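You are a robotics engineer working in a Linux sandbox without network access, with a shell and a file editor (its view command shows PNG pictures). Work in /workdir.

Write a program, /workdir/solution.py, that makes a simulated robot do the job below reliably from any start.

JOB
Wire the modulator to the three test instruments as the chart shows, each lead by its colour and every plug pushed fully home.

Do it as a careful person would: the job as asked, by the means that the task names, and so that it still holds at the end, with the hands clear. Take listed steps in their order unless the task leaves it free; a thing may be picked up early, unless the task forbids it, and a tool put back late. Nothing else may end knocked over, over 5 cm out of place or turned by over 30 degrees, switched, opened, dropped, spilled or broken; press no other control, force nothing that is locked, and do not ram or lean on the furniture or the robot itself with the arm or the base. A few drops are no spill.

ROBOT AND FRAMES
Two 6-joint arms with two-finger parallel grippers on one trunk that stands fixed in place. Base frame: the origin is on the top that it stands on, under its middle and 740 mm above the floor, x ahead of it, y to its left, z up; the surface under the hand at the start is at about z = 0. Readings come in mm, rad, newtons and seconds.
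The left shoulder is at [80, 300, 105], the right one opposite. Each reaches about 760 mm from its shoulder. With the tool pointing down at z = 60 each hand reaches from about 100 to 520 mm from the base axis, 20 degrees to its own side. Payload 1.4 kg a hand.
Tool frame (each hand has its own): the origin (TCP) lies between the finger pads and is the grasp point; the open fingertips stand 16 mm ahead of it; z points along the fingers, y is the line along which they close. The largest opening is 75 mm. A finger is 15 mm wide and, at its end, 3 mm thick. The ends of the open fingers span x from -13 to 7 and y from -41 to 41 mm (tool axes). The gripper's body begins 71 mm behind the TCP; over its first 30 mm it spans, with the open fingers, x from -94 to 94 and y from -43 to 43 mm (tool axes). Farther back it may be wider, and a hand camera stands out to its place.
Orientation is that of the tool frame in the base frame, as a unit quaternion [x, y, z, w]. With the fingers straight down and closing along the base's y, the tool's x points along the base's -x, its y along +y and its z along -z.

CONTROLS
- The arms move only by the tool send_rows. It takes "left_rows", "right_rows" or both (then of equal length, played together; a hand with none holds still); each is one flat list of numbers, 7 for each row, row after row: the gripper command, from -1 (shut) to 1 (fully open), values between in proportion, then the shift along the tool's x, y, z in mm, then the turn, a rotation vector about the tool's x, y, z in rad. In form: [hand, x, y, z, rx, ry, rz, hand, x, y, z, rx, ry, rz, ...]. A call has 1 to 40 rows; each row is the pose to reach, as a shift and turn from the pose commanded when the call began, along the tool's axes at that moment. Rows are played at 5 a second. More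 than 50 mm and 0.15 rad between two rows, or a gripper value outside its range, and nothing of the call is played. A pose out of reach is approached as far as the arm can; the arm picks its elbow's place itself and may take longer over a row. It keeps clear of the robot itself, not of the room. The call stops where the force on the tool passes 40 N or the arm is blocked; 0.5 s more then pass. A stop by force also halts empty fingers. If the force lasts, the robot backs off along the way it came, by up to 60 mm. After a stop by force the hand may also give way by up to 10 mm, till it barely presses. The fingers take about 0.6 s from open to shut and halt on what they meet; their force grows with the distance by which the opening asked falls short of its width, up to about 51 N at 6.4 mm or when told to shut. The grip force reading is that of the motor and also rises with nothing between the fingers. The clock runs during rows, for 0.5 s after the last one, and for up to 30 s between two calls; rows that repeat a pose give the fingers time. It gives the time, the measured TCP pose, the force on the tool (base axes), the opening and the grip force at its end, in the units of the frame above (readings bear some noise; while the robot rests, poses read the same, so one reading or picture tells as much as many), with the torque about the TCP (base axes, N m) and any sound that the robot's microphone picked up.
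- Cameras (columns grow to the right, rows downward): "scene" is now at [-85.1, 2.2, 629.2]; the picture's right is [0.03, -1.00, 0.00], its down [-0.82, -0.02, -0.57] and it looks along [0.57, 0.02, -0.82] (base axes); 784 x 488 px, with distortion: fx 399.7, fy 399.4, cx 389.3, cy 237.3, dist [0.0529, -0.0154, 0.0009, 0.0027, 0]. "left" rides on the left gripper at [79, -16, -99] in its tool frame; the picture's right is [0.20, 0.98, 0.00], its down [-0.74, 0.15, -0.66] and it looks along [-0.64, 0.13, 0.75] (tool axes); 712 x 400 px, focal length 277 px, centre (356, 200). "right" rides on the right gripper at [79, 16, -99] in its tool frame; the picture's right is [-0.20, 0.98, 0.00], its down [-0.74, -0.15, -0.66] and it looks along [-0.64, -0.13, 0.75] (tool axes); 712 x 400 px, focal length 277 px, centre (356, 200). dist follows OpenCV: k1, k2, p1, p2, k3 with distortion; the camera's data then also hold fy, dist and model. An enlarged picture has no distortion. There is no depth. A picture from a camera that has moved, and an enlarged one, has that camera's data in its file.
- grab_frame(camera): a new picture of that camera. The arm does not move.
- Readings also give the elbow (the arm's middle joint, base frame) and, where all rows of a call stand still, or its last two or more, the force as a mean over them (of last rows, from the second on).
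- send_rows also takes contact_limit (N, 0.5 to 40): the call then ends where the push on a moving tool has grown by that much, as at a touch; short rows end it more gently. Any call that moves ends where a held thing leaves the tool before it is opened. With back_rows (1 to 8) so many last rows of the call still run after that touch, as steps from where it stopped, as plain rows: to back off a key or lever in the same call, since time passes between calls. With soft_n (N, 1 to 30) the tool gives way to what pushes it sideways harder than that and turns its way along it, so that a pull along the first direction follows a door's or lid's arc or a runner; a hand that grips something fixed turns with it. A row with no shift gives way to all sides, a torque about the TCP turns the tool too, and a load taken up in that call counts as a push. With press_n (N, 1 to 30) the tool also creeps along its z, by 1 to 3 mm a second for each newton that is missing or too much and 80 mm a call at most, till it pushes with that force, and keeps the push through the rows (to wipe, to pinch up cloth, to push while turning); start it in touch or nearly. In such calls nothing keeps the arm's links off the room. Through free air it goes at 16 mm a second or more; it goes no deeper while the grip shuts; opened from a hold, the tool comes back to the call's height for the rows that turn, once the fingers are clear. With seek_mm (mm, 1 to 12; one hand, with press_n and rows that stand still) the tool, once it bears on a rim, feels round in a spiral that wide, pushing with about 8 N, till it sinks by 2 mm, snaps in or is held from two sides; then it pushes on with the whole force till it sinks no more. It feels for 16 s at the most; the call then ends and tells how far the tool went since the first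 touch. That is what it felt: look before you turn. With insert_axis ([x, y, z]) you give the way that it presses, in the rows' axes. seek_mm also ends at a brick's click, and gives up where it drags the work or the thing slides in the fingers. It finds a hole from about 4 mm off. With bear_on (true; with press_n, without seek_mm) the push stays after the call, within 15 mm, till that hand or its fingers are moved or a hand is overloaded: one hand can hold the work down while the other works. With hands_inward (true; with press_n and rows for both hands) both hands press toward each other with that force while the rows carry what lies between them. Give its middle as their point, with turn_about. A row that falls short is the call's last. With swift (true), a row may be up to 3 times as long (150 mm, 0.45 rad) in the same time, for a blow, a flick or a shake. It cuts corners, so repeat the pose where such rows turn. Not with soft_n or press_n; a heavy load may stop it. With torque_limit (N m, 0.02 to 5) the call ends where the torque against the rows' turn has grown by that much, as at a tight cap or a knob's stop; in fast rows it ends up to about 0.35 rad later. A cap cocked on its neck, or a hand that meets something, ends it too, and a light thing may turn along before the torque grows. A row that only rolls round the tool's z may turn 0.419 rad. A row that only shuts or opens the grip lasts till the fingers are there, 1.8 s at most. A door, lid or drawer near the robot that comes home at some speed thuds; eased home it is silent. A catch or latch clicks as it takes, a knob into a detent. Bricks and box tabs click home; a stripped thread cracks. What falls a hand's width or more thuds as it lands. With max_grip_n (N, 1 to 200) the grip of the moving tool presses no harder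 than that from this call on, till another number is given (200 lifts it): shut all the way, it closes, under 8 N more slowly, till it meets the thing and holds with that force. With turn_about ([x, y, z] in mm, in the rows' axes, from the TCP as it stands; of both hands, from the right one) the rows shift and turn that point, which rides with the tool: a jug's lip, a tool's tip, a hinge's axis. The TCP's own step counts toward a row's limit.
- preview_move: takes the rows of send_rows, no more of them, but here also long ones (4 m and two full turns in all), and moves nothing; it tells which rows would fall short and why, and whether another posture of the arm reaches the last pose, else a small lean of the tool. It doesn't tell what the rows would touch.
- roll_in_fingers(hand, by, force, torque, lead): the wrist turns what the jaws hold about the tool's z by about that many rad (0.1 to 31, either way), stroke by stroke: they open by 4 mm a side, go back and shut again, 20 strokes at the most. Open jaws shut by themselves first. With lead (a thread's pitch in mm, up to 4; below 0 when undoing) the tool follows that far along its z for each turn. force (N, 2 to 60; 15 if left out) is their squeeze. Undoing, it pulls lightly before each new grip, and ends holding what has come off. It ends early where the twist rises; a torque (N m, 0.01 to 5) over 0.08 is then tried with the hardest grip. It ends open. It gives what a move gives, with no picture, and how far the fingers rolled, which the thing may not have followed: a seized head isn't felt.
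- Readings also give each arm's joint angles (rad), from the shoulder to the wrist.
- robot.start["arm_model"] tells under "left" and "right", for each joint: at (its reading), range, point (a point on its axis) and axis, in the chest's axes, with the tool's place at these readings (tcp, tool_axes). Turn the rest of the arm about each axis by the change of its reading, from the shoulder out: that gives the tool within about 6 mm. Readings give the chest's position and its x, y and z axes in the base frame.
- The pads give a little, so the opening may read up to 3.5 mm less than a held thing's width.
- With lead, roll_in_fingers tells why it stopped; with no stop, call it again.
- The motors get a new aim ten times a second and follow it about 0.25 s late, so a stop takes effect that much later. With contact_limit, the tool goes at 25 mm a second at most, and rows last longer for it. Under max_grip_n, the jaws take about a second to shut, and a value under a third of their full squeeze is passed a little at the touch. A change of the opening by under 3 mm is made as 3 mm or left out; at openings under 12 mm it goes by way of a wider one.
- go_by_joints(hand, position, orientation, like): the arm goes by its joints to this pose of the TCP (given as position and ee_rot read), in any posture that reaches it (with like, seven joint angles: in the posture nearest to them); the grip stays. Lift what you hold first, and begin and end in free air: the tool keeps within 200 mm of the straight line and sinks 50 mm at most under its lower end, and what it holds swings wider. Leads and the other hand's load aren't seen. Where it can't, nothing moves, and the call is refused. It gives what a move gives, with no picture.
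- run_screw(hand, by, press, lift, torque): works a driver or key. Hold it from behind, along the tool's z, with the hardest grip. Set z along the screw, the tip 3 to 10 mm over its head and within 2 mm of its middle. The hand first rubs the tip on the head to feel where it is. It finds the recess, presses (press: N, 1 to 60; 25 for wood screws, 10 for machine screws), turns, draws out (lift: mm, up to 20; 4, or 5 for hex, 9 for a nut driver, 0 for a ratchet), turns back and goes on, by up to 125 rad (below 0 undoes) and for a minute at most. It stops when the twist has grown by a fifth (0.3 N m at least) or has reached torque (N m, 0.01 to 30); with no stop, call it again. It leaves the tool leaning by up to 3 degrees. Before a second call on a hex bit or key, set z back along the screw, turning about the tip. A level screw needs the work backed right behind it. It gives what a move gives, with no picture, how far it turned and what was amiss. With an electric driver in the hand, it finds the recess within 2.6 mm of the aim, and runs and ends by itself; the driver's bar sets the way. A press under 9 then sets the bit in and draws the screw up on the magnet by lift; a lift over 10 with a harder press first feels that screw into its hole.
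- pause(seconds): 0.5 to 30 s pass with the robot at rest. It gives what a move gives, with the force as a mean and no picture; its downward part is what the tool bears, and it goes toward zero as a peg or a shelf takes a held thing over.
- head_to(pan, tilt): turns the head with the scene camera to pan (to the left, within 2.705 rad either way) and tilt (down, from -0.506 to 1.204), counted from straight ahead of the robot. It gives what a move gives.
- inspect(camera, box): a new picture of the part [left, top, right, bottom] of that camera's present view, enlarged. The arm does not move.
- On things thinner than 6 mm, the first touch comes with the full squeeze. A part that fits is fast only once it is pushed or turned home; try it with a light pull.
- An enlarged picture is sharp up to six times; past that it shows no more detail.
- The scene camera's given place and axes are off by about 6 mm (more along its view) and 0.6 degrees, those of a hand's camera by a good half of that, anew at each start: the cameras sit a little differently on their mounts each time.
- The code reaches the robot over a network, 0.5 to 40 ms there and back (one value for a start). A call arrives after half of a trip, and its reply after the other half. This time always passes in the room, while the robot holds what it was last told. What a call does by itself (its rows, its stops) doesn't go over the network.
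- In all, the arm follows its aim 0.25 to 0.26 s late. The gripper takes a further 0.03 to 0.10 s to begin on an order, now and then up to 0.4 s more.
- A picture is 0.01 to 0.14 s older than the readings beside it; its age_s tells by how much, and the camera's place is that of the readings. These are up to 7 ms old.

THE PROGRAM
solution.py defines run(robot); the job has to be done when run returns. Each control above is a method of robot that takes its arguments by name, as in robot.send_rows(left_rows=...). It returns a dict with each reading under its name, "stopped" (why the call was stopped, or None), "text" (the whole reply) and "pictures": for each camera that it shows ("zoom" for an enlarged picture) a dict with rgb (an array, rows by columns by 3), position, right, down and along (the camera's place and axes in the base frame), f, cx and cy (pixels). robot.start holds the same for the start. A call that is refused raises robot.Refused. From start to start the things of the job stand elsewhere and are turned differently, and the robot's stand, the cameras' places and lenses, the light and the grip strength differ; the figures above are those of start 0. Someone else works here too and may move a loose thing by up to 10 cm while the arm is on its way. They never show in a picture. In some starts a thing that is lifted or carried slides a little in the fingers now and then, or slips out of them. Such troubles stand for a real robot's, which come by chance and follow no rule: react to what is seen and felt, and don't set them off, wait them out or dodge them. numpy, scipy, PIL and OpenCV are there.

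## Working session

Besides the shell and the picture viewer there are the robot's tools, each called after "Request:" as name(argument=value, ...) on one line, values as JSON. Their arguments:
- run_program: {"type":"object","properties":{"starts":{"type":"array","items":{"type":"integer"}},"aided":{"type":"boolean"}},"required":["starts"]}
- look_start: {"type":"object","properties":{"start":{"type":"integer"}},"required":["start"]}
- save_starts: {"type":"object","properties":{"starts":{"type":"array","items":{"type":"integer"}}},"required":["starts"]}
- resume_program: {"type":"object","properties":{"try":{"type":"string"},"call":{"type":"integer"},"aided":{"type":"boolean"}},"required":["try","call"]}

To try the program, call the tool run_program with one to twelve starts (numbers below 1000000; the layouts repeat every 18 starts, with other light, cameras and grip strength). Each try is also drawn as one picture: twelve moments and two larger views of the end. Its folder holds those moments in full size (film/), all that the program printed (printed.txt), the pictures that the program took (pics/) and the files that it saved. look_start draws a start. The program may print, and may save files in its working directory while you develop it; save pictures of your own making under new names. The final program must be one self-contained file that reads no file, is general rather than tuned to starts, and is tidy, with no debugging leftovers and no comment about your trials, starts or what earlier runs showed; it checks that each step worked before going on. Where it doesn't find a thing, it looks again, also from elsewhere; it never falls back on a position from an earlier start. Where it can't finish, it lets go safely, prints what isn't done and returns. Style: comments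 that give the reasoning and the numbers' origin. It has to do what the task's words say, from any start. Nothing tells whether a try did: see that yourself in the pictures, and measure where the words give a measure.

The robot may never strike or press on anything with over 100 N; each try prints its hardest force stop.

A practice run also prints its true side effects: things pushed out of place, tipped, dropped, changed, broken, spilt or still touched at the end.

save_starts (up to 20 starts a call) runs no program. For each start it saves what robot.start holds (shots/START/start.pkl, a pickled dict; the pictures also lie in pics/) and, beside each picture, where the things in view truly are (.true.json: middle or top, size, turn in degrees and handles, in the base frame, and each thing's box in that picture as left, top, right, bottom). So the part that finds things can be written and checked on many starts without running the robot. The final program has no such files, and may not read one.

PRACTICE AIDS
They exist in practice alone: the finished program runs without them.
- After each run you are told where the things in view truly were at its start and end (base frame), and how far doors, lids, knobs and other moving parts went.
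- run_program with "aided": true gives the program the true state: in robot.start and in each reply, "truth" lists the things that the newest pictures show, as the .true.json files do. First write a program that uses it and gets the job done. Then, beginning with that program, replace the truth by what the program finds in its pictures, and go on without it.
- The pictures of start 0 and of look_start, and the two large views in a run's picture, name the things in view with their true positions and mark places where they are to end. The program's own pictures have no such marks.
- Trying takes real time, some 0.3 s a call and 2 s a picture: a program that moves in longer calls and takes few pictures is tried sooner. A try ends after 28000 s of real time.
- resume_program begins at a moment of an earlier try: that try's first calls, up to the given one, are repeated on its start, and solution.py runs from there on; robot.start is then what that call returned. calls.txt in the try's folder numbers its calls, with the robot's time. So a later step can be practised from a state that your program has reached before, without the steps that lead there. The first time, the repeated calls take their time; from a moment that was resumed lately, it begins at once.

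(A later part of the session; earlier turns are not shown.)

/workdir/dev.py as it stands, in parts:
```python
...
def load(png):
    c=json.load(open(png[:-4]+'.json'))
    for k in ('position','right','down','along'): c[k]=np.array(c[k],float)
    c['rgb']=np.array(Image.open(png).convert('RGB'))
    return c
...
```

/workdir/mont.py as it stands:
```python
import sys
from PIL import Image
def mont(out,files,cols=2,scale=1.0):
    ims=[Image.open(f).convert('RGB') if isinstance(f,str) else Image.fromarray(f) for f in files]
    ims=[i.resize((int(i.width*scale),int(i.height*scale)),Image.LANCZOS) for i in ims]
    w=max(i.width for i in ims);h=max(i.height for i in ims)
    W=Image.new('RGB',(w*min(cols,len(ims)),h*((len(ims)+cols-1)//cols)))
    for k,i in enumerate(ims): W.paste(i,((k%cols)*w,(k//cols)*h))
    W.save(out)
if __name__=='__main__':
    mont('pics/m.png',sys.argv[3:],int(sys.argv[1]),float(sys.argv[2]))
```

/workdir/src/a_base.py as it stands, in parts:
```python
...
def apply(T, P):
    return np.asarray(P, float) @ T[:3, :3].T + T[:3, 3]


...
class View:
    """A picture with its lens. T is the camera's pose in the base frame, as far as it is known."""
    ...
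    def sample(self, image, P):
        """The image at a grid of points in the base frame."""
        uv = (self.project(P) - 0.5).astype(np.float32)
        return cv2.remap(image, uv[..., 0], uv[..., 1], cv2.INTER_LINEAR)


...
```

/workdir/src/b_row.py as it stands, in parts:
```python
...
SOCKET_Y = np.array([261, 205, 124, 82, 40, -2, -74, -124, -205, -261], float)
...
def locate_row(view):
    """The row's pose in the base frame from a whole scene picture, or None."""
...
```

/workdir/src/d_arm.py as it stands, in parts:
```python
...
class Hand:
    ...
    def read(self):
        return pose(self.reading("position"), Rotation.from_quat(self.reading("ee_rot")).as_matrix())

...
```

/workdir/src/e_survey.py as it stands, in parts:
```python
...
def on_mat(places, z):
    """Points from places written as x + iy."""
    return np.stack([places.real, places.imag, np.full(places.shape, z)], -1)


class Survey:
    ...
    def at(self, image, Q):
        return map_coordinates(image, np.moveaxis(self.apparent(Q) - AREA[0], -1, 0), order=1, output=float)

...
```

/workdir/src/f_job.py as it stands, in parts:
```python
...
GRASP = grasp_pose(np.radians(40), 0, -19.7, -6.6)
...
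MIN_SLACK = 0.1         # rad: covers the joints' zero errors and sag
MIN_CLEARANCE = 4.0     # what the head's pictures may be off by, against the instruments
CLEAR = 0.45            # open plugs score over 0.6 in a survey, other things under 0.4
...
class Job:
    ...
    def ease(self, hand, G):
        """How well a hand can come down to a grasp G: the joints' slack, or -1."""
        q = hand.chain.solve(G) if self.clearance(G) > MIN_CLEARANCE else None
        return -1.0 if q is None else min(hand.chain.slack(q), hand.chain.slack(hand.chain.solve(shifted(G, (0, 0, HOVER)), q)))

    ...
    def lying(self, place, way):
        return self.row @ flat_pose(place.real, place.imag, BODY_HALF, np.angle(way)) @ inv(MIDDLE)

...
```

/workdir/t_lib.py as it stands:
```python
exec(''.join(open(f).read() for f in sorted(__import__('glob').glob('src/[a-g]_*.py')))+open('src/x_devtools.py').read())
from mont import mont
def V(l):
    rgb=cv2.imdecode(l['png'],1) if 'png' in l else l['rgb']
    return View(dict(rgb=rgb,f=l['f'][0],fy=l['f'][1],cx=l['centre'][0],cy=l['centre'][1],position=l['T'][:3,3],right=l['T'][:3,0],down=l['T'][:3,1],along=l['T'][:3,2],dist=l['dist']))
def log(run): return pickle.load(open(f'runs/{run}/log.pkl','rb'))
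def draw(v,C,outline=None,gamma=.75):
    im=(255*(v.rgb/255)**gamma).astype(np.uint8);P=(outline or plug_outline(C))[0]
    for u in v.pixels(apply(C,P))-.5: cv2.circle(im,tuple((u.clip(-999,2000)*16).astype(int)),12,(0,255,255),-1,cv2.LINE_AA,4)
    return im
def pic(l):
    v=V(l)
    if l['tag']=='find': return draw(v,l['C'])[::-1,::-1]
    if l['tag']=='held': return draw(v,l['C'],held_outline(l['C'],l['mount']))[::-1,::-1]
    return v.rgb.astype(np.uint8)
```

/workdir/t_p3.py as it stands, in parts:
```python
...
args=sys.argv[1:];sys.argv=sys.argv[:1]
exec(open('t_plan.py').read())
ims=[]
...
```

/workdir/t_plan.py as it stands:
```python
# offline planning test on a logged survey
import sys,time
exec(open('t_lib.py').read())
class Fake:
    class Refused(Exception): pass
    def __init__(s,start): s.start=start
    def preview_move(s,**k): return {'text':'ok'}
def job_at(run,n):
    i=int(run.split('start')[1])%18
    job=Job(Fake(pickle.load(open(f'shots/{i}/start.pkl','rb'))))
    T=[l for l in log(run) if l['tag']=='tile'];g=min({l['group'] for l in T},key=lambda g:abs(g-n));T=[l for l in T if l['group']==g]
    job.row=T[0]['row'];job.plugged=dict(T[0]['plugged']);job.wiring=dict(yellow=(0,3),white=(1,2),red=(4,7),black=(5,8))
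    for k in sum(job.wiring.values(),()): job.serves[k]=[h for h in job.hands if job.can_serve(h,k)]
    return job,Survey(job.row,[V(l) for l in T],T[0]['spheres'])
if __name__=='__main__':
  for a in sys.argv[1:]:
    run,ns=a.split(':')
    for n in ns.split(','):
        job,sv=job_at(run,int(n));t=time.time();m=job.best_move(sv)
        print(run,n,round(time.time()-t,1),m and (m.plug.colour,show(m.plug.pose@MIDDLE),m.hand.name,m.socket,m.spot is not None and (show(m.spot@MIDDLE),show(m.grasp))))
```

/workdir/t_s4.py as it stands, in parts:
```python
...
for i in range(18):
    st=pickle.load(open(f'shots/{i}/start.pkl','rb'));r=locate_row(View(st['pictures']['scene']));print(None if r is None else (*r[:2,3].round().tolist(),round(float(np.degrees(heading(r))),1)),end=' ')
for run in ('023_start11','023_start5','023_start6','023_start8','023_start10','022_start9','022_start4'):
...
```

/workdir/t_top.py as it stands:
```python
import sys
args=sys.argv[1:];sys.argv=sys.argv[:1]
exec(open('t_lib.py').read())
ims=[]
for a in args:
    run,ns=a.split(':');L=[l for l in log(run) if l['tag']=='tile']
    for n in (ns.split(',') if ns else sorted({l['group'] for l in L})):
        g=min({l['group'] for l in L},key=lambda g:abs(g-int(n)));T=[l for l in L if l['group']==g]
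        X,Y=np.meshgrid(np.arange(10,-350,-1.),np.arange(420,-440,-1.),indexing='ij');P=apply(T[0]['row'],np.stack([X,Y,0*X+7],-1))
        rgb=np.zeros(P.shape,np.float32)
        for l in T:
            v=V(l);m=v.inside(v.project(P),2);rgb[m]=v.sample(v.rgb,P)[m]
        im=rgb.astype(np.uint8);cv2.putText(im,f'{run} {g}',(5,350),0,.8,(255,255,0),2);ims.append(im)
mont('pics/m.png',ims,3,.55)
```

Request:
run_program(starts=[6,11,9,12])

```text
start 6: the program ran to its end; ended at 366 s after 359 calls; force stops 0; side effects: none; picture: runs/024_start6/film.png
truly, at the start (base frame, mm): yellow lead middle [308.0, 100.0, 3.0]; yellow plug middle [316.0, 334.0, 7.0], turned -19.0 degrees; yellow plug middle [336.0, -135.0, 7.0], turned -164.0 degrees; white lead middle [147.0, 107.0, 3.0]; white plug middle [213.0, 333.0, 7.0], turned -31.0 degrees; white plug middle [119.0, -126.0, 7.0], turned -172.0 degrees; red lead middle [287.0, -2.0, 3.0]; red plug middle [281.0, 225.0, 7.0], turned -26.0 degrees; red plug middle [356.0, -225.0, 7.0], turned -152.0 degrees; black lead middle [225.0, -50.0, 3.0]; black plug middle [207.0, 182.0, 7.0], turned -11.0 degrees; black plug middle [279.0, -276.0, 7.0], turned -151.0 degrees; reject tray middle [345.0, 465.0, 14.0], turned -90.0 degrees; new capacitor middle [230.0, 500.0, 29.0], turned -90.0 degrees; capacitor holder middle [230.0, 500.0, 6.0], turned -90.0 degrees; red thumb nut middle [278.0, 592.0, 110.0], turned -90.0 degrees
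truly, at the end (base frame, mm): yellow lead middle [272.0, 178.0, 16.0]; yellow plug middle [387.0, 282.0, 40.0], turned -90.0 degrees; yellow plug middle [388.0, 103.0, 40.0], turned -90.0 degrees; white lead middle [263.0, 191.0, 19.0]; white plug middle [388.0, 226.0, 40.0], turned -90.0 degrees; white plug middle [388.0, 145.0, 40.0], turned -90.0 degrees; red lead middle [275.0, 0.0, 18.0]; red plug middle [386.0, 61.0, 40.0], turned -90.0 degrees; red plug middle [386.0, -103.0, 40.0], turned -90.0 degrees; black lead middle [270.0, -86.0, 20.0]; black plug middle [386.0, 19.0, 40.0], turned -90.0 degrees; black plug middle [385.0, -184.0, 40.0], turned -91.0 degrees; new capacitor middle [230.0, 500.0, 29.0], turned -90.0 degrees; reject tray middle [345.0, 465.0, 14.0], turned -90.0 degrees; red thumb nut middle [278.0, 592.0, 110.0], turned -90.0 degrees; capacitor holder middle [230.0, 500.0, 6.0], turned -90.0 degrees
8 0

start 11: the program ran to its end; ended at 653 s after 583 calls; force stops 0; side effects: none; picture: runs/024_start11/film.png
truly, at the start (base frame, mm): yellow lead middle [275.0, 87.0, 3.0]; yellow plug middle [346.0, 311.0, 7.0], turned -33.0 degrees; yellow plug middle [241.0, -146.0, 7.0], turned -173.0 degrees; white lead middle [136.0, 30.0, 3.0]; white plug middle [137.0, 265.0, 7.0], turned -15.0 degrees; white plug middle [174.0, -202.0, 7.0], turned -156.0 degrees; red lead middle [347.0, -79.0, 3.0]; red plug middle [366.0, 153.0, 7.0], turned -20.0 degrees; red plug middle [364.0, -311.0, 7.0], turned -160.0 degrees; black lead middle [205.0, 18.0, 3.0]; black plug middle [225.0, 250.0, 7.0], turned -20.0 degrees; black plug middle [222.0, -214.0, 7.0], turned -161.0 degrees; reject tray middle [345.0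, 415.0, 14.0], turned -90.0 degrees; red thumb nut middle [278.0, 542.0, 110.0], turned -90.0 degrees; spacer sleeve middle [278.0, 542.0, 85.0], turned -90.0 degrees; slotted guard middle [278.0, 600.0, 95.0], turned -90.0 degrees
truly, at the end (base frame, mm): yellow lead middle [278.0, 144.0, 23.0]; yellow plug middle [388.0, 232.0, 40.0], turned 90.0 degrees; yellow plug middle [388.0, 53.0, 40.0], turned 89.0 degrees; white lead middle [269.0, 123.0, 20.0]; white plug middle [388.0, 95.0, 40.0], turned -90.0 degrees; white plug middle [388.0, 176.0, 40.0], turned -90.0 degrees; red lead middle [267.0, -76.0, 19.0]; red plug middle [386.0, 11.0, 40.0], turned -90.0 degrees; red plug middle [386.0, -153.0, 40.0], turned -90.0 degrees; black lead middle [272.0, -132.0, 17.0]; black plug middle [386.0, -31.0, 40.0], turned -90.0 degrees; black plug middle [386.0, -234.0, 40.0], turned -90.0 degrees; red thumb nut middle [278.0, 542.0, 110.0], turned -90.0 degrees; new capacitor middle [230.0, 450.0, 29.0], turned -90.0 degrees; spacer sleeve middle [278.0, 542.0, 85.0], turned -90.0 degrees; capacitor holder middle [230.0, 450.0, 6.0], turned -90.0 degrees
8 0

start 9: the program ran to its end; ended at 800 s after 849 calls; force stops 1, the hardest at 40 N; side effects: none; picture: runs/024_start9/film.png
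truly, at the start (base frame, mm): yellow lead middle [261.0, -61.0, 3.0]; yellow plug middle [304.0, 167.0, 7.0], turned -32.0 degrees; yellow plug middle [281.0, -295.0, 7.0], turned -160.0 degrees; white lead middle [99.0, 85.0, 4.0]; white plug middle [154.0, 313.0, 7.0], turned -26.0 degrees; white plug middle [95.0, -146.0, 7.0], turned -158.0 degrees; red lead middle [254.0, 65.0, 4.0]; red plug middle [294.0, 293.0, 7.0], turned -22.0 degrees; red plug middle [242.0, -162.0, 7.0], turned -159.0 degrees; black lead middle [117.0, -3.0, 3.0]; black plug middle [-19.0, 138.0, 10.0], turned -77.0 degrees; black plug middle [174.0, -225.0, 8.0], turned -72.0 degrees; reject tray middle [295.0, 465.0, 14.0], turned -90.0 degrees; wiring chart middle [550.0, -52.0, 133.0], turned -89.0 degrees; new capacitor middle [180.0, 500.0, 29.0], turned -90.0 degrees; capacitor holder middle [180.0, 500.0, 6.0], turned -90.0 degrees
truly, at the end (base frame, mm): yellow lead middle [166.0, 205.0, 11.0]; yellow plug middle [338.0, 282.0, 40.0], turned -89.0 degrees; yellow plug middle [205.0, 69.0, 8.0], turned -105.0 degrees; white lead middle [193.0, -109.0, 4.0]; white plug middle [130.0, 116.0, 7.0], turned 8.0 degrees; white plug middle [274.0, -326.0, 7.0], turned -143.0 degrees; red lead middle [239.0, 16.0, 23.0]; red plug middle [334.0, 62.0, 39.0], turned -92.0 degrees; red plug middle [336.0, -102.0, 40.0], turned -91.0 degrees; black lead middle [239.0, -46.0, 35.0]; black plug middle [333.0, -183.0, 40.0], turned 87.0 degrees; black plug middle [173.0, 100.0, 7.0], turned -114.0 degrees; new capacitor middle [180.0, 500.0, 29.0], turned -90.0 degrees; reject tray middle [295.0, 465.0, 14.0], turned -90.0 degrees; red thumb nut middle [228.0, 592.0, 110.0], turned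 -90.0 degrees; spacer sleeve middle [228.0, 592.0, 85.0], turned -90.0 degrees
4 5

start 12: the program ran to its end; ended at 766 s after 675 calls; force stops 0; side effects: none; picture: runs/024_start12/film.png
truly, at the start (base frame, mm): yellow lead middle [263.0, -165.0, 3.0]; yellow plug middle [301.0, 67.0, 7.0], turned -25.0 degrees; yellow plug middle [262.0, -400.0, 7.0], turned -165.0 degrees; white lead middle [142.0, -189.0, 3.0]; white plug middle [112.0, 44.0, 7.0], turned -8.0 degrees; red lead middle [208.0, -2.0, 3.0]; red plug middle [178.0, 229.0, 7.0], turned -7.0 degrees; red plug middle [285.0, -221.0, 7.0], turned -142.0 degrees; black lead middle [133.0, -36.0, 3.0]; black plug middle [126.0, 196.0, 7.0], turned -14.0 degrees; black plug middle [177.0, -264.0, 7.0], turned -154.0 degrees; reject tray middle [295.0, 365.0, 14.0], turned -90.0 degrees; wiring chart middle [545.0, -94.0, 133.0], turned -90.0 degrees; red thumb nut middle [228.0, 492.0, 110.0], turned -90.0 degrees; spacer sleeve middle [228.0, 492.0, 85.0], turned -90.0 degrees; charger leaflet middle [534.0, 550.0, 133.0], turned -90.0 degrees
truly, at the end (base frame, mm): yellow lead middle [244.0, 104.0, 31.0]; yellow plug middle [338.0, 182.0, 40.0], turned -91.0 degrees; yellow plug middle [338.0, 3.0, 40.0], turned -91.0 degrees; white lead middle [255.0, 86.0, 21.0]; white plug middle [338.0, 126.0, 40.0], turned 90.0 degrees; white plug middle [338.0, 45.0, 40.0], turned 73.0 degrees; red lead middle [225.0, -128.0, 24.0]; red plug middle [333.0, -39.0, 40.0], turned -91.0 degrees; red plug middle [336.0, -203.0, 40.0], turned -90.0 degrees; black lead middle [274.0, -226.0, 34.0]; black plug middle [336.0, -284.0, 40.0], turned 89.0 degrees; black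 plug middle [336.0, -81.0, 40.0], turned 150.0 degrees; red thumb nut middle [228.0, 492.0, 110.0], turned -90.0 degrees; spacer sleeve middle [228.0, 492.0, 85.0], turned -90.0 degrees; new capacitor middle [180.0, 400.0, 29.0], turned -90.0 degrees; reject tray middle [295.0, 365.0, 14.0], turned -90.0 degrees
8 1
```

```bash
cd /workdir; ./brief.sh 024_start12 024_start9; grep -c pop runs/024_*/replies.txt
```

```text
##### 024_start12
loose(7) y[310 66]/66/0.96 y[262 -392]/-76/0.92 w[122 45]/81/0.90 r[192 233]/81/0.97 r[290 -218]/-54/0.93 b[138 199]/74/0.99 b[181 -259]/-62/0.91 # 50
==CORD white 1.0 left [118.6 -54.8] -76.6° -> [292.4 203.2] -104.8° grasp [-16.4 0 9.8] [180 8.6 180] # 57 t 37.0
touched [118.1 -52.1 17.4] [-180 9 103.4] F [0.7 -1.9 13.3] # 63
picked [0 -0 0] 0° 2.6 [3 1 10.5]
loose(8) w[139 -134]/-129/0.99 w[238 270]/155/0.83 b[187 -256]/-63/0.88 # 70
== white 0.83 left [237.5 269.9] 154.7° -> [232.3 199.3] 106.9° grasp [-19 0 14] [180 0 -0] # 82 t 71.9
loose(8) w[234 200]/154/0.80 # 95
== white 0.8 left [233.6 199.6] 153.9° -> [230.8 124.4] 88.9° grasp [-10 -0 13.2] [180 14.3 -0] # 107 t 93.8
loose(8) w[215 145]/134/0.82 # 120
== white 0.82 right [215.4 145.5] 134.2° -> 1 # 123 t 116.8
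measured NONE
loose(7) w[139 -135]/-144/0.94 # 160
== red 0.94 right [290.4 -218.1] -53.6° -> 7 # 163 t 162.5
loose(6) r[196 199]/83/0.96 # 197
==CORD yellow 1.0 left [273.6 -119.9] -98.7° -> [232.4 204.3] -84.4° grasp [-21.7 0 10.3] [180 28.6 180] # 202 t 197.9
touched [274 -112.3 14.2] [-179.7 28.6 81.6] F [-3.1 6.3 10] # 210
picked [0 -0 0] 0° 1.6 [-0.5 3.4 10.1]
loose(6) y[276 -75]/-69/0.99 y[324 123]/-102/0.60 # 217
== red 0.99 right [195.6 198.8] 82.9° -> 4 # 218 t 236.0
loose(5) w[138 -137]/-136/0.98 # 251
==CORD white 1.0 left [230.6 -6.6] -123.1° -> [212.4 204.7] -90° grasp [-16.4 0 9.8] [180 8.6 180] # 256 t 275.0
touched [231.6 -4.4 13.7] [179.9 8.4 56.9] F [-2.1 1.9 15.6] # 263
picked [0 -0 0] 0° 2.5 [0 0.1 16.5]
loose(5) y[278 -62]/-72/0.93 y[324 126]/-109/0.62 w[231 40]/-81/0.78 # 270
== white 0.78 left [231.1 39.9] -80.5° -> 2 # 271 t 307.8
==CORD yellow 1.0 right [234.2 79.9] 100.3° -> [283.4 -251.8] 98.2° grasp [-16.4 0 9.8] [180 8.6 180] # 313 t 347.9
touched [234.3 77.3 18] [-180 8.6 -79.5] F [1 0.7 11.2] # 319
picked 0° 0° 2.5 [0.9 1.5 12.4]
loose(4) y[240 -141]/107/0.99 y[306 74]/64/0.83 # 326
==CORD yellow 1.0 right [275.7 15] 65.5° -> [226.9 -75.6] 61.8° grasp [-21.7 0 10.3] [180 28.6 180] # 328 t 389.1
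touched [271.3 8.3 18.5] [179.9 28.6 -114.3] F [-0.1 -3.1 13.8] # 333
picked 0° 0° 2.3 [-1.3 -2.1 10.2]
loose(4) y[232 -144]/101/0.98 y[268 -29]/28/0.98 # 340
== yellow 0.98 left [268.4 -28.7] 27.5° -> 0 # 342 t 413.0
picked [-3 0.6 0.4] -1.7° 14.3 [0.6 3.7 1.4]
loose(3) y[182 -103]/-111/0.99 b[184 -254]/-55/0.90 # 379
== yellow 0.99 left [182.5 -103] -110.7° -> 3 # 380 t 455.6
picked [2.9 -2.7 0.4] 1.1° 14.4 [-0.6 1.9 0.8]
==CORD black 1.0 right [125 150.5] 81.9° -> [247.6 -41] 118.5° grasp [-21.7 0 10.3] [180 28.6 180] # 448 t 505.6
touched [123.8 142.2 21] [179.9 28.4 -98.2] F [-0.6 -9 14.5] # 453
picked [0 -0 0] 0° 1.2 [-0.4 -3.3 16]
loose(2) b[238 24]/107/0.99 b[188 -276]/-9/0.90 # 460
==CORD black 1.0 left [249.5 -60] -102.3° -> [249.6 64] -93.4° grasp [-16.4 0 9.8] [180 8.6 180] # 474 t 539.4
touched [249.8 -57.5 15.6] [179.6 8.7 77.7] F [0.2 -1.4 15] # 481
picked [0 -0 0] 0° 3.2 [1 -2.2 14.4]
The black cord: the arm does not get to its place
loose(1) b[273 33]/77/0.95 # 495
==CORD black 1.0 left [135.8 -145.1] 24.1° -> [293.1 238.1] -108.4° grasp [-16.4 0 9.8] [180 8.6 180] # 501 t 585.8
touched [133.6 -145.1 16.2] [179.7 8.6 -155.8] F [-2.5 6.2 6.2] # 507
picked [-0 0 0] 0° 2.6 [0.8 -1.3 8.2]
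loose(2) b[177 132]/-114/0.96 b[257 48]/-54/0.87 # 514
== black 0.96 left [177 132.4] -113.6° -> 5 # 516 t 625.0
loose(1) b[261 40]/-39/0.90 # 561
== black 0.9 left [260.9 39.9] -39° -> [208.4 -0.2] 34.9° grasp [-18 0 13.2] [180 14.3 180] # 589 t 683.3
find [-3 1.8 3.5] [1.9 1.8 -0.2] 0.56 # 593
picked [1.1 0.8 -3.6] 0.1° 14.6 [0.2 -0.3 2.5]
loose(1) b[207 -2]/14/0.89 # 602
== black 0.89 left [207.2 -2.3] 13.9° -> [167.4 -49.4] 34.9° grasp [-18 0 13.2] [180 14.3 180] # 629 t 709.1
picked [2.8 1.7 -5.2] 0.1° 14.6 [-0.3 0.9 2.1]
loose(1) b[168 -54]/21/0.94 # 642
== black 0.94 right [168.3 -54.2] 21.4° -> 8 # 643 t 730.8
picked [0.6 3.8 2.7] 1.2° 14.3 [0 0.9 3.7]
##### 024_start9
loose(7) y[315 162]/58/1.00 y[290 -296]/-72/0.97 w[105 -146]/-68/0.81 r[306 289]/67/0.98 r[252 -163]/-68/0.97 b[183 -226]/-71/0.90 b[-7 134]/-173/0.85 # 49
==CORD white 1.0 right [128.5 165.1] 85.3° -> [249.2 -51.7] 108.5° grasp [-21.7 0 10.3] [180 28.6 180] # 73 t 38.7
touched [127.4 157.1 16.5] [-179.9 28.7 -94.5] F [-0.1 -2.9 17.1] # 80
picked 0° 0° 1.5 [0 -5 14]
loose(8) w[90 -179]/-59/0.80 w[232 98]/96/0.73 # 93
cpu 3.2 # 112
== white 0.73 right [231.7 97.7] 96.1° -> [229.9 168.4] 17.8° grasp [-23 0 13.1] [180 34.4 180] # 112 t 77.9
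loose(8) w[244 199]/60/0.91 w[88 -180]/-53/0.78 # 131
== white 0.91 left [244.1 199.3] 59.8° -> [250.4 293.3] 53.8° grasp [-18 0 13.2] [180 14.3 180] # 154 t 108.1
loose(8) w[256 289]/52/0.92 w[100 -146]/-98/0.85 # 173
== black 0.88 left [181.4 -225.8] -76.6° -> 5 # 185 t 130.8
loose(7) w[101 -144]/-90/0.72 b[-12 137]/-156/0.88 # 230
cpu 6.1 # 299
==CORD black 1.0 left [75.9 143.2] 139.3° -> [269.1 -86.8] 137.7° grasp [-11.6 -0 9.8] [180 8.6 -0] # 299 t 176.9
touched [74.1 145.2 17.6] [179.8 8.2 139.5] F [0.4 -0.8 18.8] # 304
picked [-0 0 0] 0° 2.7 [0.8 -1.1 19.9]
loose(7) w[254 282]/67/0.96 w[118 -146]/-132/0.76 b[200 -23]/157/0.32 # 317
== black 0.32 right [200.3 -23.5] 157.3° -> [169.5 43.6] 125.8° grasp [-13 0 15.2] [180 14.3 180] # 346 t 218.8
loose(7) w[114 -152]/-113/0.78 b[172 43]/134/0.58 # 359
== black 0.58 right [172.3 42.9] 133.8° -> 8 # 360 t 243.7
picked [5.2 2.5 -2.6] -5.5° 14.1 [-0.8 -1.5 0]
loose(6) w[119 -155]/-131/0.79 # 420
==CORD yellow 1.0 right [275.3 -264.3] -64.5° -> [228.7 -191.6] -57.6° grasp [-16.4 0 9.8] [180 8.6 180] # 424 t 304.1
touched [273.2 -262.7 15.8] [-179.9 8.6 115.4] F [-1.1 -0.5 16.4] # 430
picked [0 -0 0] 0° 2.3 [1.1 0 16.3]
loose(6) y[250 -256]/-60/0.99 y[317 185]/49/0.99 # 437
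== red 0.99 left [306.4 288.8] 67.3° -> 4 # 439 t 327.1
== red 0.68 left [251.5 -163.7] -67.7° -> 7 # 472 t 363.5
find [1.5 -5.6 -7.1] [0.1 3.4 -4.3] 0.43 # 476
find [2.5 -5.6 0.5] [27.5 -2.1 -2.2] 0.48 # 477
picked [6.5 -5.7 0.5] -4.9° 14.4 [-1.9 3.9 1.8]
The red plug: out of reach
loose(4) y[318 194]/51/0.99 y[247 -250]/-99/0.98 w[189 -191]/-131/0.79 w[271 255]/97/0.72 # 511
==CORD yellow 1.0 left [274.3 118.4] 83.1° -> [229.6 53.4] 60.7° grasp [-11.6 -0 9.8] [180 8.6 -0] # 523 t 409.2
touched [274.2 121 17.2] [-180 8.8 83.2] F [0.9 -1.2 18.3] # 529
picked [-0 0 0] 0° 2.3 [-3.7 -1.5 18.2]
loose(4) y[245 -249]/-92/1.00 y[285 146]/59/0.99 # 536
cpu 3.3 # 547
==CORD yellow 1.0 left [289.7 23.6] 141.4° -> [269.2 -51.8] 92.4° grasp [-6.3 -0 10.3] [180 28.6 -0] # 547 t 436.7
touched [286.3 26.4 19.2] [179.7 29.2 141.4] F [2.9 4.2 4.3] # 553
picked [-0 -0 0] 0° 2.3 [4.1 2.7 3.3]
The yellow cord: stopped in row 3 (left hand): the force on the tool changed by as much as was asked; the commanded pose now lies on the row's line, as far along as the t
loose(4) y[289 154]/52/1.00 # 563
==CORD white 1.0 left [242.7 -34.6] -90.7° -> [269.9 158.2] -97.4° grasp [-16.4 0 9.8] [180 8.6 180] # 568 t 467.7
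touched [242.6 -31.7 16.4] [-179.9 8.4 89.4] F [-2.4 2.9 8.5] # 574
picked [-0 -0 0] 0° 2.3 [-1.7 1.4 10.2]
loose(4) y[315 167]/50/1.00 y[255 -256]/-109/0.97 w[300 383]/47/0.85 w[267 -44]/-89/0.63 # 581
==CORD white 1.0 left [259.8 21.4] -74.7° -> [189.7 88.5] -53.1° grasp [-16.4 0 9.8] [180 8.6 180] # 586 t 499.9
touched [259.5 24.2 15.3] [180 8.4 105.3] F [-0.7 -1.8 17.7] # 593
picked 0° 0° 2.3 [-2.1 0 17.1]
loose(4) w[227 34]/-60/0.97 w[302 381]/59/0.83 # 600
== yellow 1.0 left [315 167.3] 50.3° -> 0 # 602 t 527.3
picked [-1 4.5 -0.8] -0.2° 14.4 [-2.2 1.5 -0.3]
loose(3) y[286 -130]/-109/1.00 # 635
==CORD yellow 1.0 left [293.4 133.8] -92.5° -> [190.4 298.5] -72.2° grasp [-16.4 0 9.8] [180 8.6 180] # 638 t 565.5
touched [292.4 136.1 15.4] [-180 8.5 87.5] F [-0.3 1 15.3] # 644
picked 0° 0° 2.3 [-1.9 0.7 13.5]
loose(3) y[257 32]/-120/0.98 w[306 384]/47/0.86 w[223 32]/-53/0.85 # 651
==CORD yellow 1.0 left [244.1 144] -58.2° -> [190.4 298.5] -70° grasp [-16.4 0 9.8] [180 8.6 180] # 656 t 597.6
touched [241.8 146.1 15.8] [-179.9 8 121.7] F [-1.5 0.8 20.5] # 662
The yellow cord: stopped in row 1 (left hand): the force on the tool passed its limit at 40 N (the readings are from after the stop); the commanded pose is now the measur
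==CORD yellow 1.0 right [220.8 175.7] -53.3° -> [190.2 228.5] -60° grasp [-6.3 -0 10.3] [180 28.6 -0] # 672 t 615.3
touched [223.8 170.6 17.5] [179.6 29.1 -53.5] F [-1.9 -6.6 7.9] # 679
picked [-0 0 0] 0° 1.9 [2 1.6 9.5]
loose(3) y[270 95]/-60/0.40 w[298 392]/20/0.78 # 692
==CORD white 1.0 right [138.9 182] 98.1° -> [268.9 -156.8] 104.7° grasp [-21.7 0 10.3] [180 28.6 180] # 707 t 649.0
touched [140.8 174.7 17.7] [179.8 28.8 -82.2] F [-1 -2.1 15.6] # 714
picked [0 -0 0] 0° 1.9 [0 -4 13.3]
loose(4) y[290 83]/-20/0.50 w[285 -328]/-74/0.82 w[226 126]/90/0.77 b[320 25]/173/0.83 # 721
== yellow 0.5 left [290.5 83.2] -19.6° -> [189.5 43.5] -36.2° grasp [-23 0 13.1] [180 34.4 180] # 736 t 693.7
picked [-5.4 -3.2 -0.3] -6.4° 13.7 [-2 2.8 7.7]
loose(4) y[212 55]/-30/0.65 w[278 -328]/-67/0.96 w[136 107]/109/0.84 b[314 16]/147/0.87 # 749
== black 0.87 left [313.8 15.8] 147.3° -> [249.7 93.3] 71.8° grasp [0 -0 15.1] [180 34.4 -0] # 753 t 714.1
find [-2.6 -3.3 -4.4] [-23.1 3.5 -7.2] 0.54 # 755
find [2.4 0.8 -0.8] [0.5 -5.9 -2.1] 0.47 # 757
find [3.7 -2.8 -4.1] [-2 1.9 -10.2] 0.47 # 758
picked [1.4 -2.3 -7.1] -17.3° 14.4 [-2.1 0.9 7.4]
loose(4) y[208 60]/-23/0.75 w[279 -328]/-60/0.96 b[241 93]/138/0.69 # 767
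== black 0.69 left [240.9 93] 138.2° -> [190 168.5] 107.8° grasp [-14 0 12] [180 0 -0] # 790 t 738.9
find [1.1 -1.3 6] [15.2 5.9 -17.5] 0.59 # 792
find [1.9 7.5 -7.2] [-1.1 0.9 3.9] 0.53 # 794
loose(4) y[206 68]/-14/0.52 w[283 -326]/-54/0.87 w[144 109]/92/0.63 b[188 96]/157/0.80 # 804
== black 0.8 right [187.5 95.9] 156.6° -> 8 # 805 t 762.2
find [-7.6 7.5 -9.5] [12.8 4.5 7.8] 0.44 # 807
find [-4.1 7 -11.2] [22.1 2.9 7.8] 0.52 # 808
The black plug: there is no room for the fingers
== black 0.81 right [187.5 96] 156.7° -> 8 # 812 t 777.5
find [-7.3 7.1 -9.6] [14 4.6 7.4] 0.48 # 814
find [-5.5 7.3 -10.2] [15.4 3 8.7] 0.5 # 815
The black plug: there is no room for the fingers
== black 0.78 left [187.5 96.2] 155.2° -> [190 168.5] 107.8° grasp [-9 0 14] [180 0 -0] # 845 t 792.9
Stopping dev cap
Not done: no yellow plug in socket [4], counted from the left.
Not done: no white plug in socket [2, 3], counted from the left.
Not done: no black plug in socket [9], counted from the left.
runs/024_start11/replies.txt:0
runs/024_start12/replies.txt:0
runs/024_start6/replies.txt:0
runs/024_start9/replies.txt:1
```

```bash
cd /workdir; ./brief.sh 024_start6 024_start11 | grep "==\|The\|False\|NONE\|Park" | cut -c1-110; python3 t_top.py 024_start12:
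```

```text
== yellow 0.95 left [309.5 340.9] 72° -> 0 # 45 t 34.5
== yellow 0.98 left [324.8 -107.2] -64.2° -> 3 # 82 t 74.5
== red 0.92 right [347.1 -210.1] -60.3° -> 7 # 120 t 114.6
== red 0.62 left [271.9 253.2] 61.2° -> 4 # 153 t 152.8
== black 0.89 right [270.3 -258.6] -56.8° -> 8 # 188 t 190.6
== black 0.97 right [195.9 188.6] 79.7° -> 5 # 221 t 228.5
== white 0.96 left [207.9 340.2] 59.7° -> 1 # 256 t 270.3
== white 0.89 left [116.8 -111.9] -97.8° -> 2 # 302 t 314.8
==CORD red 1.0 right [356.3 -268.4] -66.5° -> [274.4 -201.2] -41.3° grasp [-21.7 0 10.3] [180 28.6 180] # 46 t
== black 0.96 right [231.1 244.4] 67.9° -> 5 # 61 t 58.5
== black 0.88 right [237.7 -235.1] -41° -> 8 # 99 t 104.7
==CORD yellow 1.0 left [248.2 -35.3] -98.8° -> [272.1 113.8] -98.9° grasp [-16.4 0 9.8] [180 8.6 180] # 138 t 
==CORD red 1.0 right [361.4 120.3] 73.8° -> [272.6 43.8] 42.9° grasp [-21.7 0 10.3] [180 28.6 180] # 156 t 172
== red 0.95 right [317.5 -253.8] -12.4° -> 7 # 171 t 198.6
== red 0.95 left [308.2 70.9] 15.4° -> 4 # 206 t 236.3
==CORD yellow 1.0 left [252.5 65.7] -79.4° -> [211.8 148.4] -66.3° grasp [-16.4 0 9.8] [180 8.6 180] # 248 t 2
==CORD yellow 1.0 left [262.9 345.6] 9.3° -> [192.1 113.2] 56.3° grasp [-16.4 0 9.8] [180 8.6 180] # 265 t 298
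== yellow 0.97 left [242.9 73.6] -47.6° -> 3 # 281 t 327.4
==CORD yellow 1.0 left [332.1 -61.9] -3.6° -> [251.3 218.7] -57.6° grasp [-21.7 0 10.3] [180 28.6 180] # 322 t
== yellow 0.82 left [353 126] 95.2° -> [331.1 249.2] 54.4° grasp [-9 0 14] [180 0 -0] # 346 t 404.5
== yellow 0.94 left [333.1 235.6] 92.6° -> [271.1 248.8] 18.4° grasp [-14 0 12] [180 0 180] # 373 t 428.4
== yellow 0.99 right [277.4 229.2] 105.4° -> [331.8 149.3] 18.4° grasp [-23 0 13.1] [180 34.4 180] # 408 t 452
== yellow 1.0 left [349.5 155.5] 54.8° -> 0 # 422 t 480.6
==CORD white 1.0 right [132 193.9] 86.4° -> [232.8 8.5] 112.4° grasp [-21.7 0 10.3] [180 28.6 180] # 489 t 521
== white 0.73 right [232.1 103.8] 90.4° -> 2 # 504 t 554.2
== white 0.92 left [177 -218.4] -59.6° -> 1 # 544 t 605.3
```

View /workdir/pics/m.png

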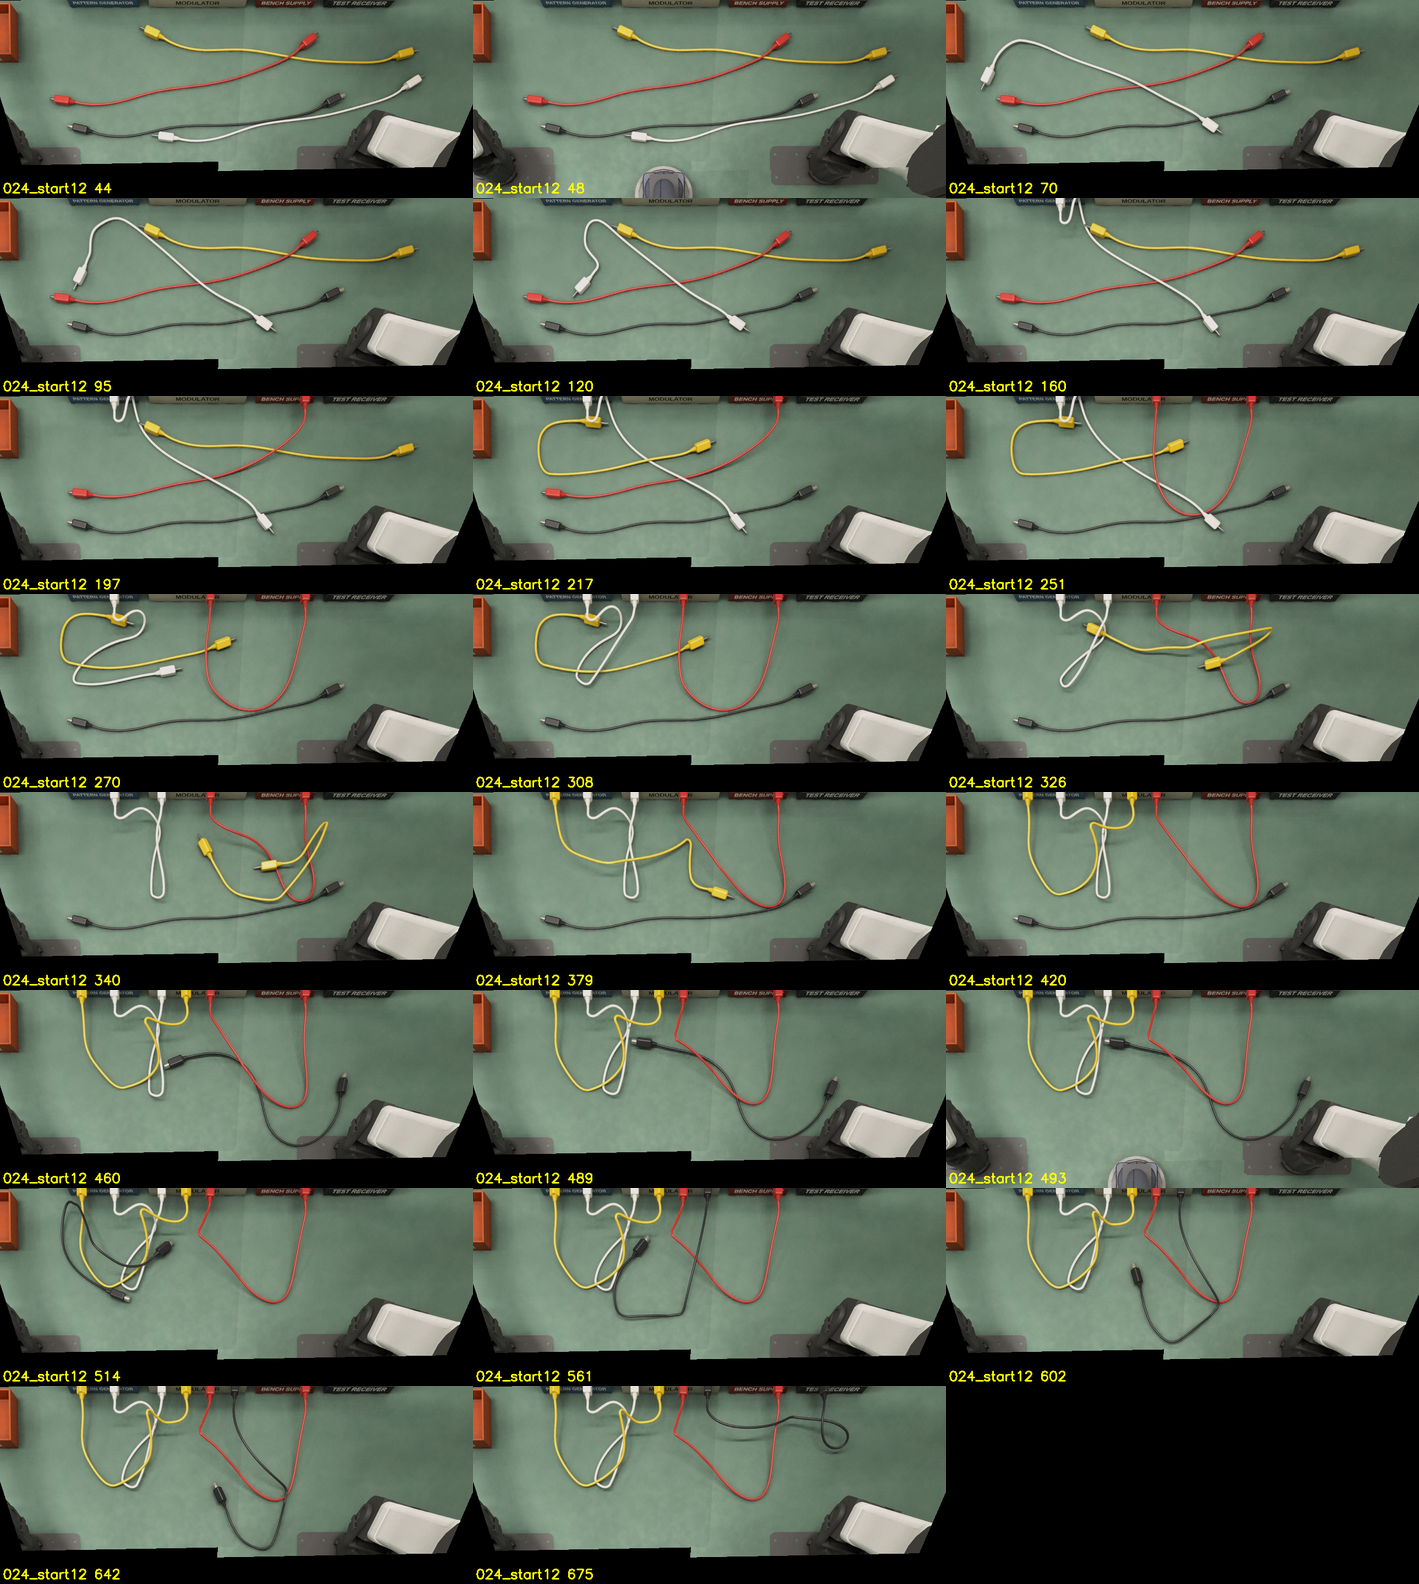

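```bash
cd /workdir; cat > t_all.py <<'E'
exec(open('t_lib.py').read())
import json,glob
ims=[]
for i in range(18):
    st=pickle.load(open(f'shots/{i}/start.pkl','rb'));v=View(st['pictures']['scene']);row=locate_row(v)
    X,Y=np.meshgrid(np.arange(10,-400,-1.),np.arange(450,-560,-1.),indexing='ij');P=apply(row,np.stack([X,Y,0*X+7],-1))
    im=v.sample(v.rgb,P).astype(np.uint8).copy()
    for k in range(10): cv2.circle(im,(int(450-SOCKET_Y[k]),10),6,(255,0,255),-1)
    cv2.rectangle(im,(450-300,10),(450-50,10+230),(255,0,255),1)
    cv2.putText(im,f'{i}: {row[0,3]:.0f} {row[1,3]:.0f}',(5,395),0,1.2,(255,255,0),2);ims.append(im)
mont('pics/m.png',ims,3,.47)
E
python3 t_all.py
```

```text
(no output)
```

View /workdir/pics/m.png

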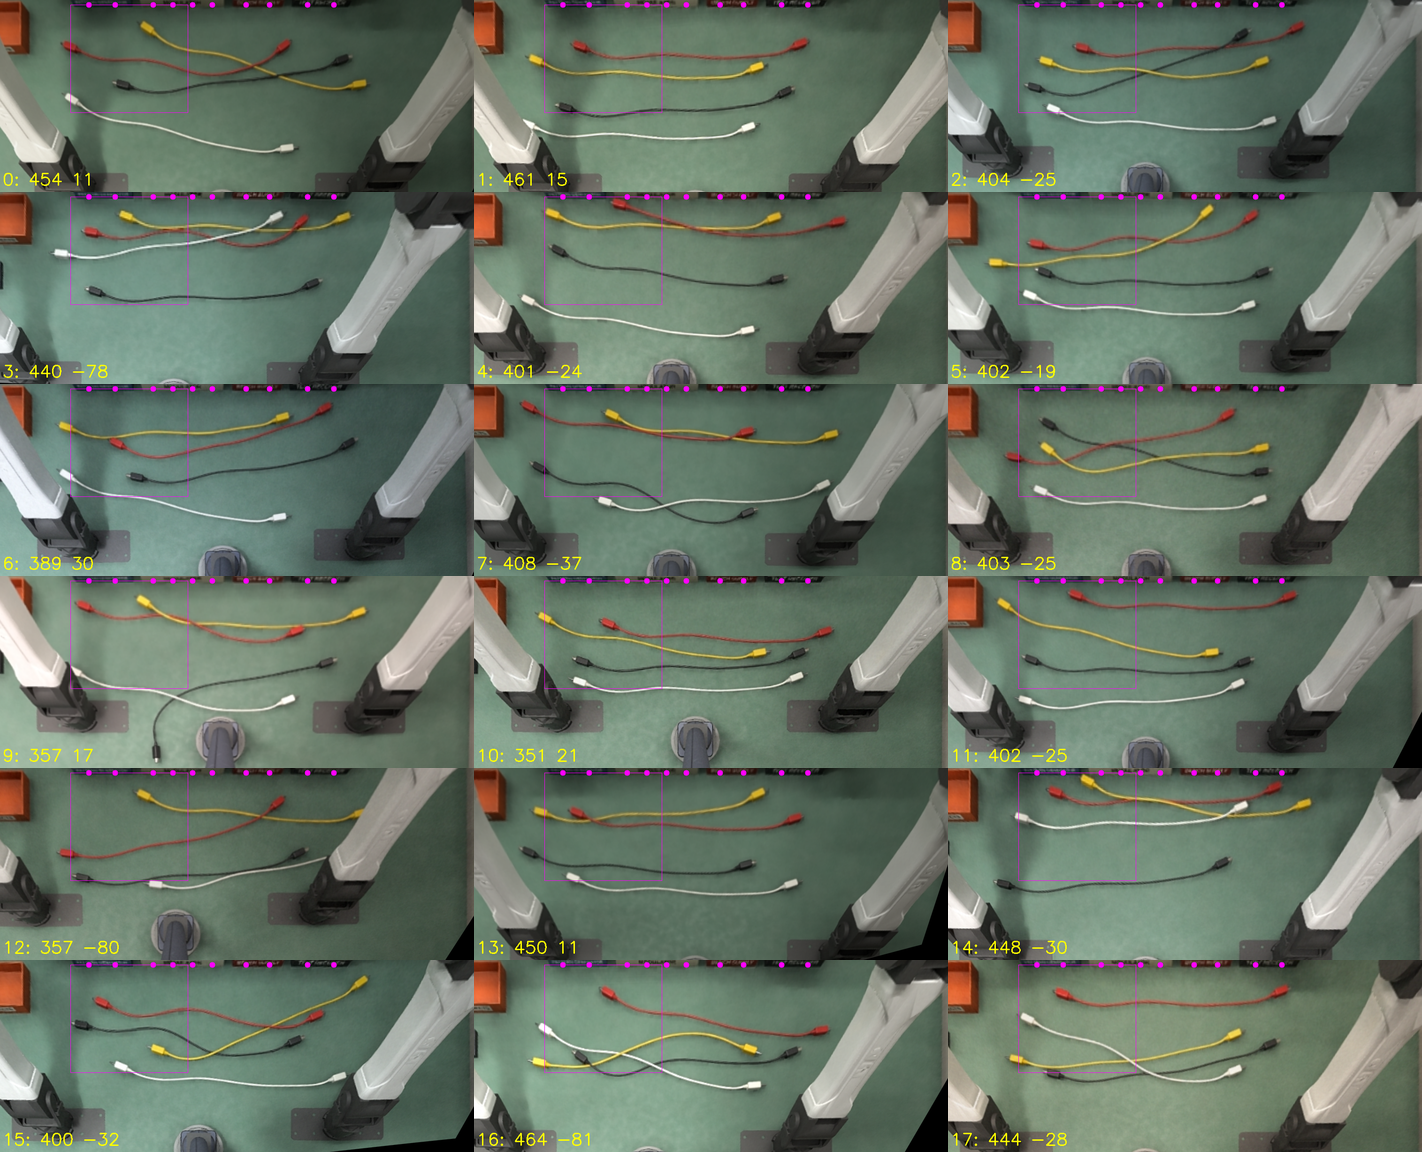

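```bash
cd /workdir; cat > t_e.py <<'E'
import sys;sys.argv=sys.argv[:1]
exec(open('t_plan.py').read())
for run in ('024_start12','024_start6'):
    job,sv=job_at(run,45);print(job.row[:2,3],{k:''.join(h.name[0] for h in v) for k,v in job.serves.items()})
    for x in range(-70,-260,-30):
        print(f'{x:5d}',' | '.join(' '.join(f"{max(0,job.ease(job.hands[1],job.lying(complex(x,y),np.exp(1j*np.radians(a)))@GRASP)):.1f}".replace('0.0',' . ') for a in (-110,-90,-70,-50))+' r%2d'%sv.at(sv.room,on_mat(np.array([complex(x,y)]),7))[0] for y in (-340,-380,-420,-450)),'||',
           ' '.join(''.join(h.name[0] if job.ease(h,job.lying(complex(x,20),np.exp(1j*np.radians(a)))@GRASP)>.1 else '.' for h in job.hands) for a in (70,90,110)))
E
python3 t_e.py
```

```text
[356.8 -78.2] {0: 'l', 3: 'lr', 1: 'lr', 2: 'lr', 4: 'lr', 7: 'r', 5: 'lr', 8: 'r'}
  -70  .  0.5 0.5 0.3 r11 |  .  0.6 0.5 0.4 r18 |  .  0.7 0.5 0.4 r 0 | 0.6 0.7 0.5 0.5 r 0 || .r .r ..
 -100 0.2 0.5 0.4 0.3 r14 | 0.4 0.5 0.4 0.3 r28 | 0.6 0.5 0.4 0.3 r 0 | 0.6 0.6 0.5 0.4 r 0 || .r .r .r
 -130 0.2 0.4 0.3 0.2 r 0 | 0.4 0.4 0.3 0.2 r30 | 0.6 0.4 0.3 0.3 r27 | 0.7 0.5 0.4 0.4 r10 || .r .r .r
 -160 0.3 0.4 0.2 0.2 r 0 | 0.4 0.3 0.2 0.2 r10 | 0.5 0.4 0.3 0.2 r18 | 0.6 0.4 0.3 0.3 r 0 || .r .r .r
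 -190 0.2 0.3 0.2 0.2 r 0 | 0.4 0.3 0.2 0.2 r 0 | 0.4 0.3 0.2 0.2 r 0 | 0.5 0.3 0.3 0.3 r 0 || .r .r .r
 -220 0.2 0.2 0.2 0.2 r 0 | 0.3 0.2 0.2 0.2 r 0 | 0.3 0.2 0.2 0.2 r 0 | 0.4 0.3 0.2 0.3 r 0 || .r .r .r
 -250 0.2 0.2  .  0.2 r 0 | 0.3 0.2 0.2 0.2 r 0 | 0.3 0.2 0.2 0.3 r 0 | 0.3 0.2 0.2 0.3 r 0 || .r .r .r
[390.5  30.7] {0: 'l', 3: 'lr', 1: 'l', 2: 'l', 4: 'lr', 7: 'lr', 5: 'lr', 8: 'r'}
  -70  .  0.1 0.5 0.5 r46 |  .  0.3 0.6 0.5 r80 |  .  0.5 0.6 0.4 r59 | 0.2 0.6 0.6 0.4 r35 || .r .r ..
 -100  .  0.1 0.4 0.5 r30 |  .  0.3 0.6 0.4 r68 | 0.1 0.5 0.5 0.4 r47 | 0.2 0.6 0.5 0.4 r18 || .r .r .r
 -130  .   .  0.4 0.4 r35 |  .  0.2 0.5 0.3 r74 | 0.1 0.4 0.4 0.3 r37 | 0.2 0.6 0.4 0.3 r 9 || .r .r .r
 -160  .   .  0.3 0.3 r52 |  .  0.2 0.4 0.3 r51 | 0.1 0.4 0.3 0.2 r27 | 0.3 0.5 0.3 0.2 r 0 || .r .r .r
 -190  .   .  0.1 0.3 r36 |  .  0.1 0.3 0.2 r22 | 0.1 0.3 0.3 0.2 r18 | 0.3 0.4 0.2 0.2 r 0 || .r .r .r
 -220  .   .   .   .  r 8 |  .   .  0.1 0.2 r 0 | 0.1 0.2 0.2 0.2 r 0 | 0.3 0.3 0.2 0.2 r 0 || .r .r .r
 -250  .   .   .   .  r 0 |  .   .   .   .  r 0 | 0.1 0.1 0.2  .  r 0 | 0.2 0.2 0.2 0.2 r 0 || .r .r .r
```

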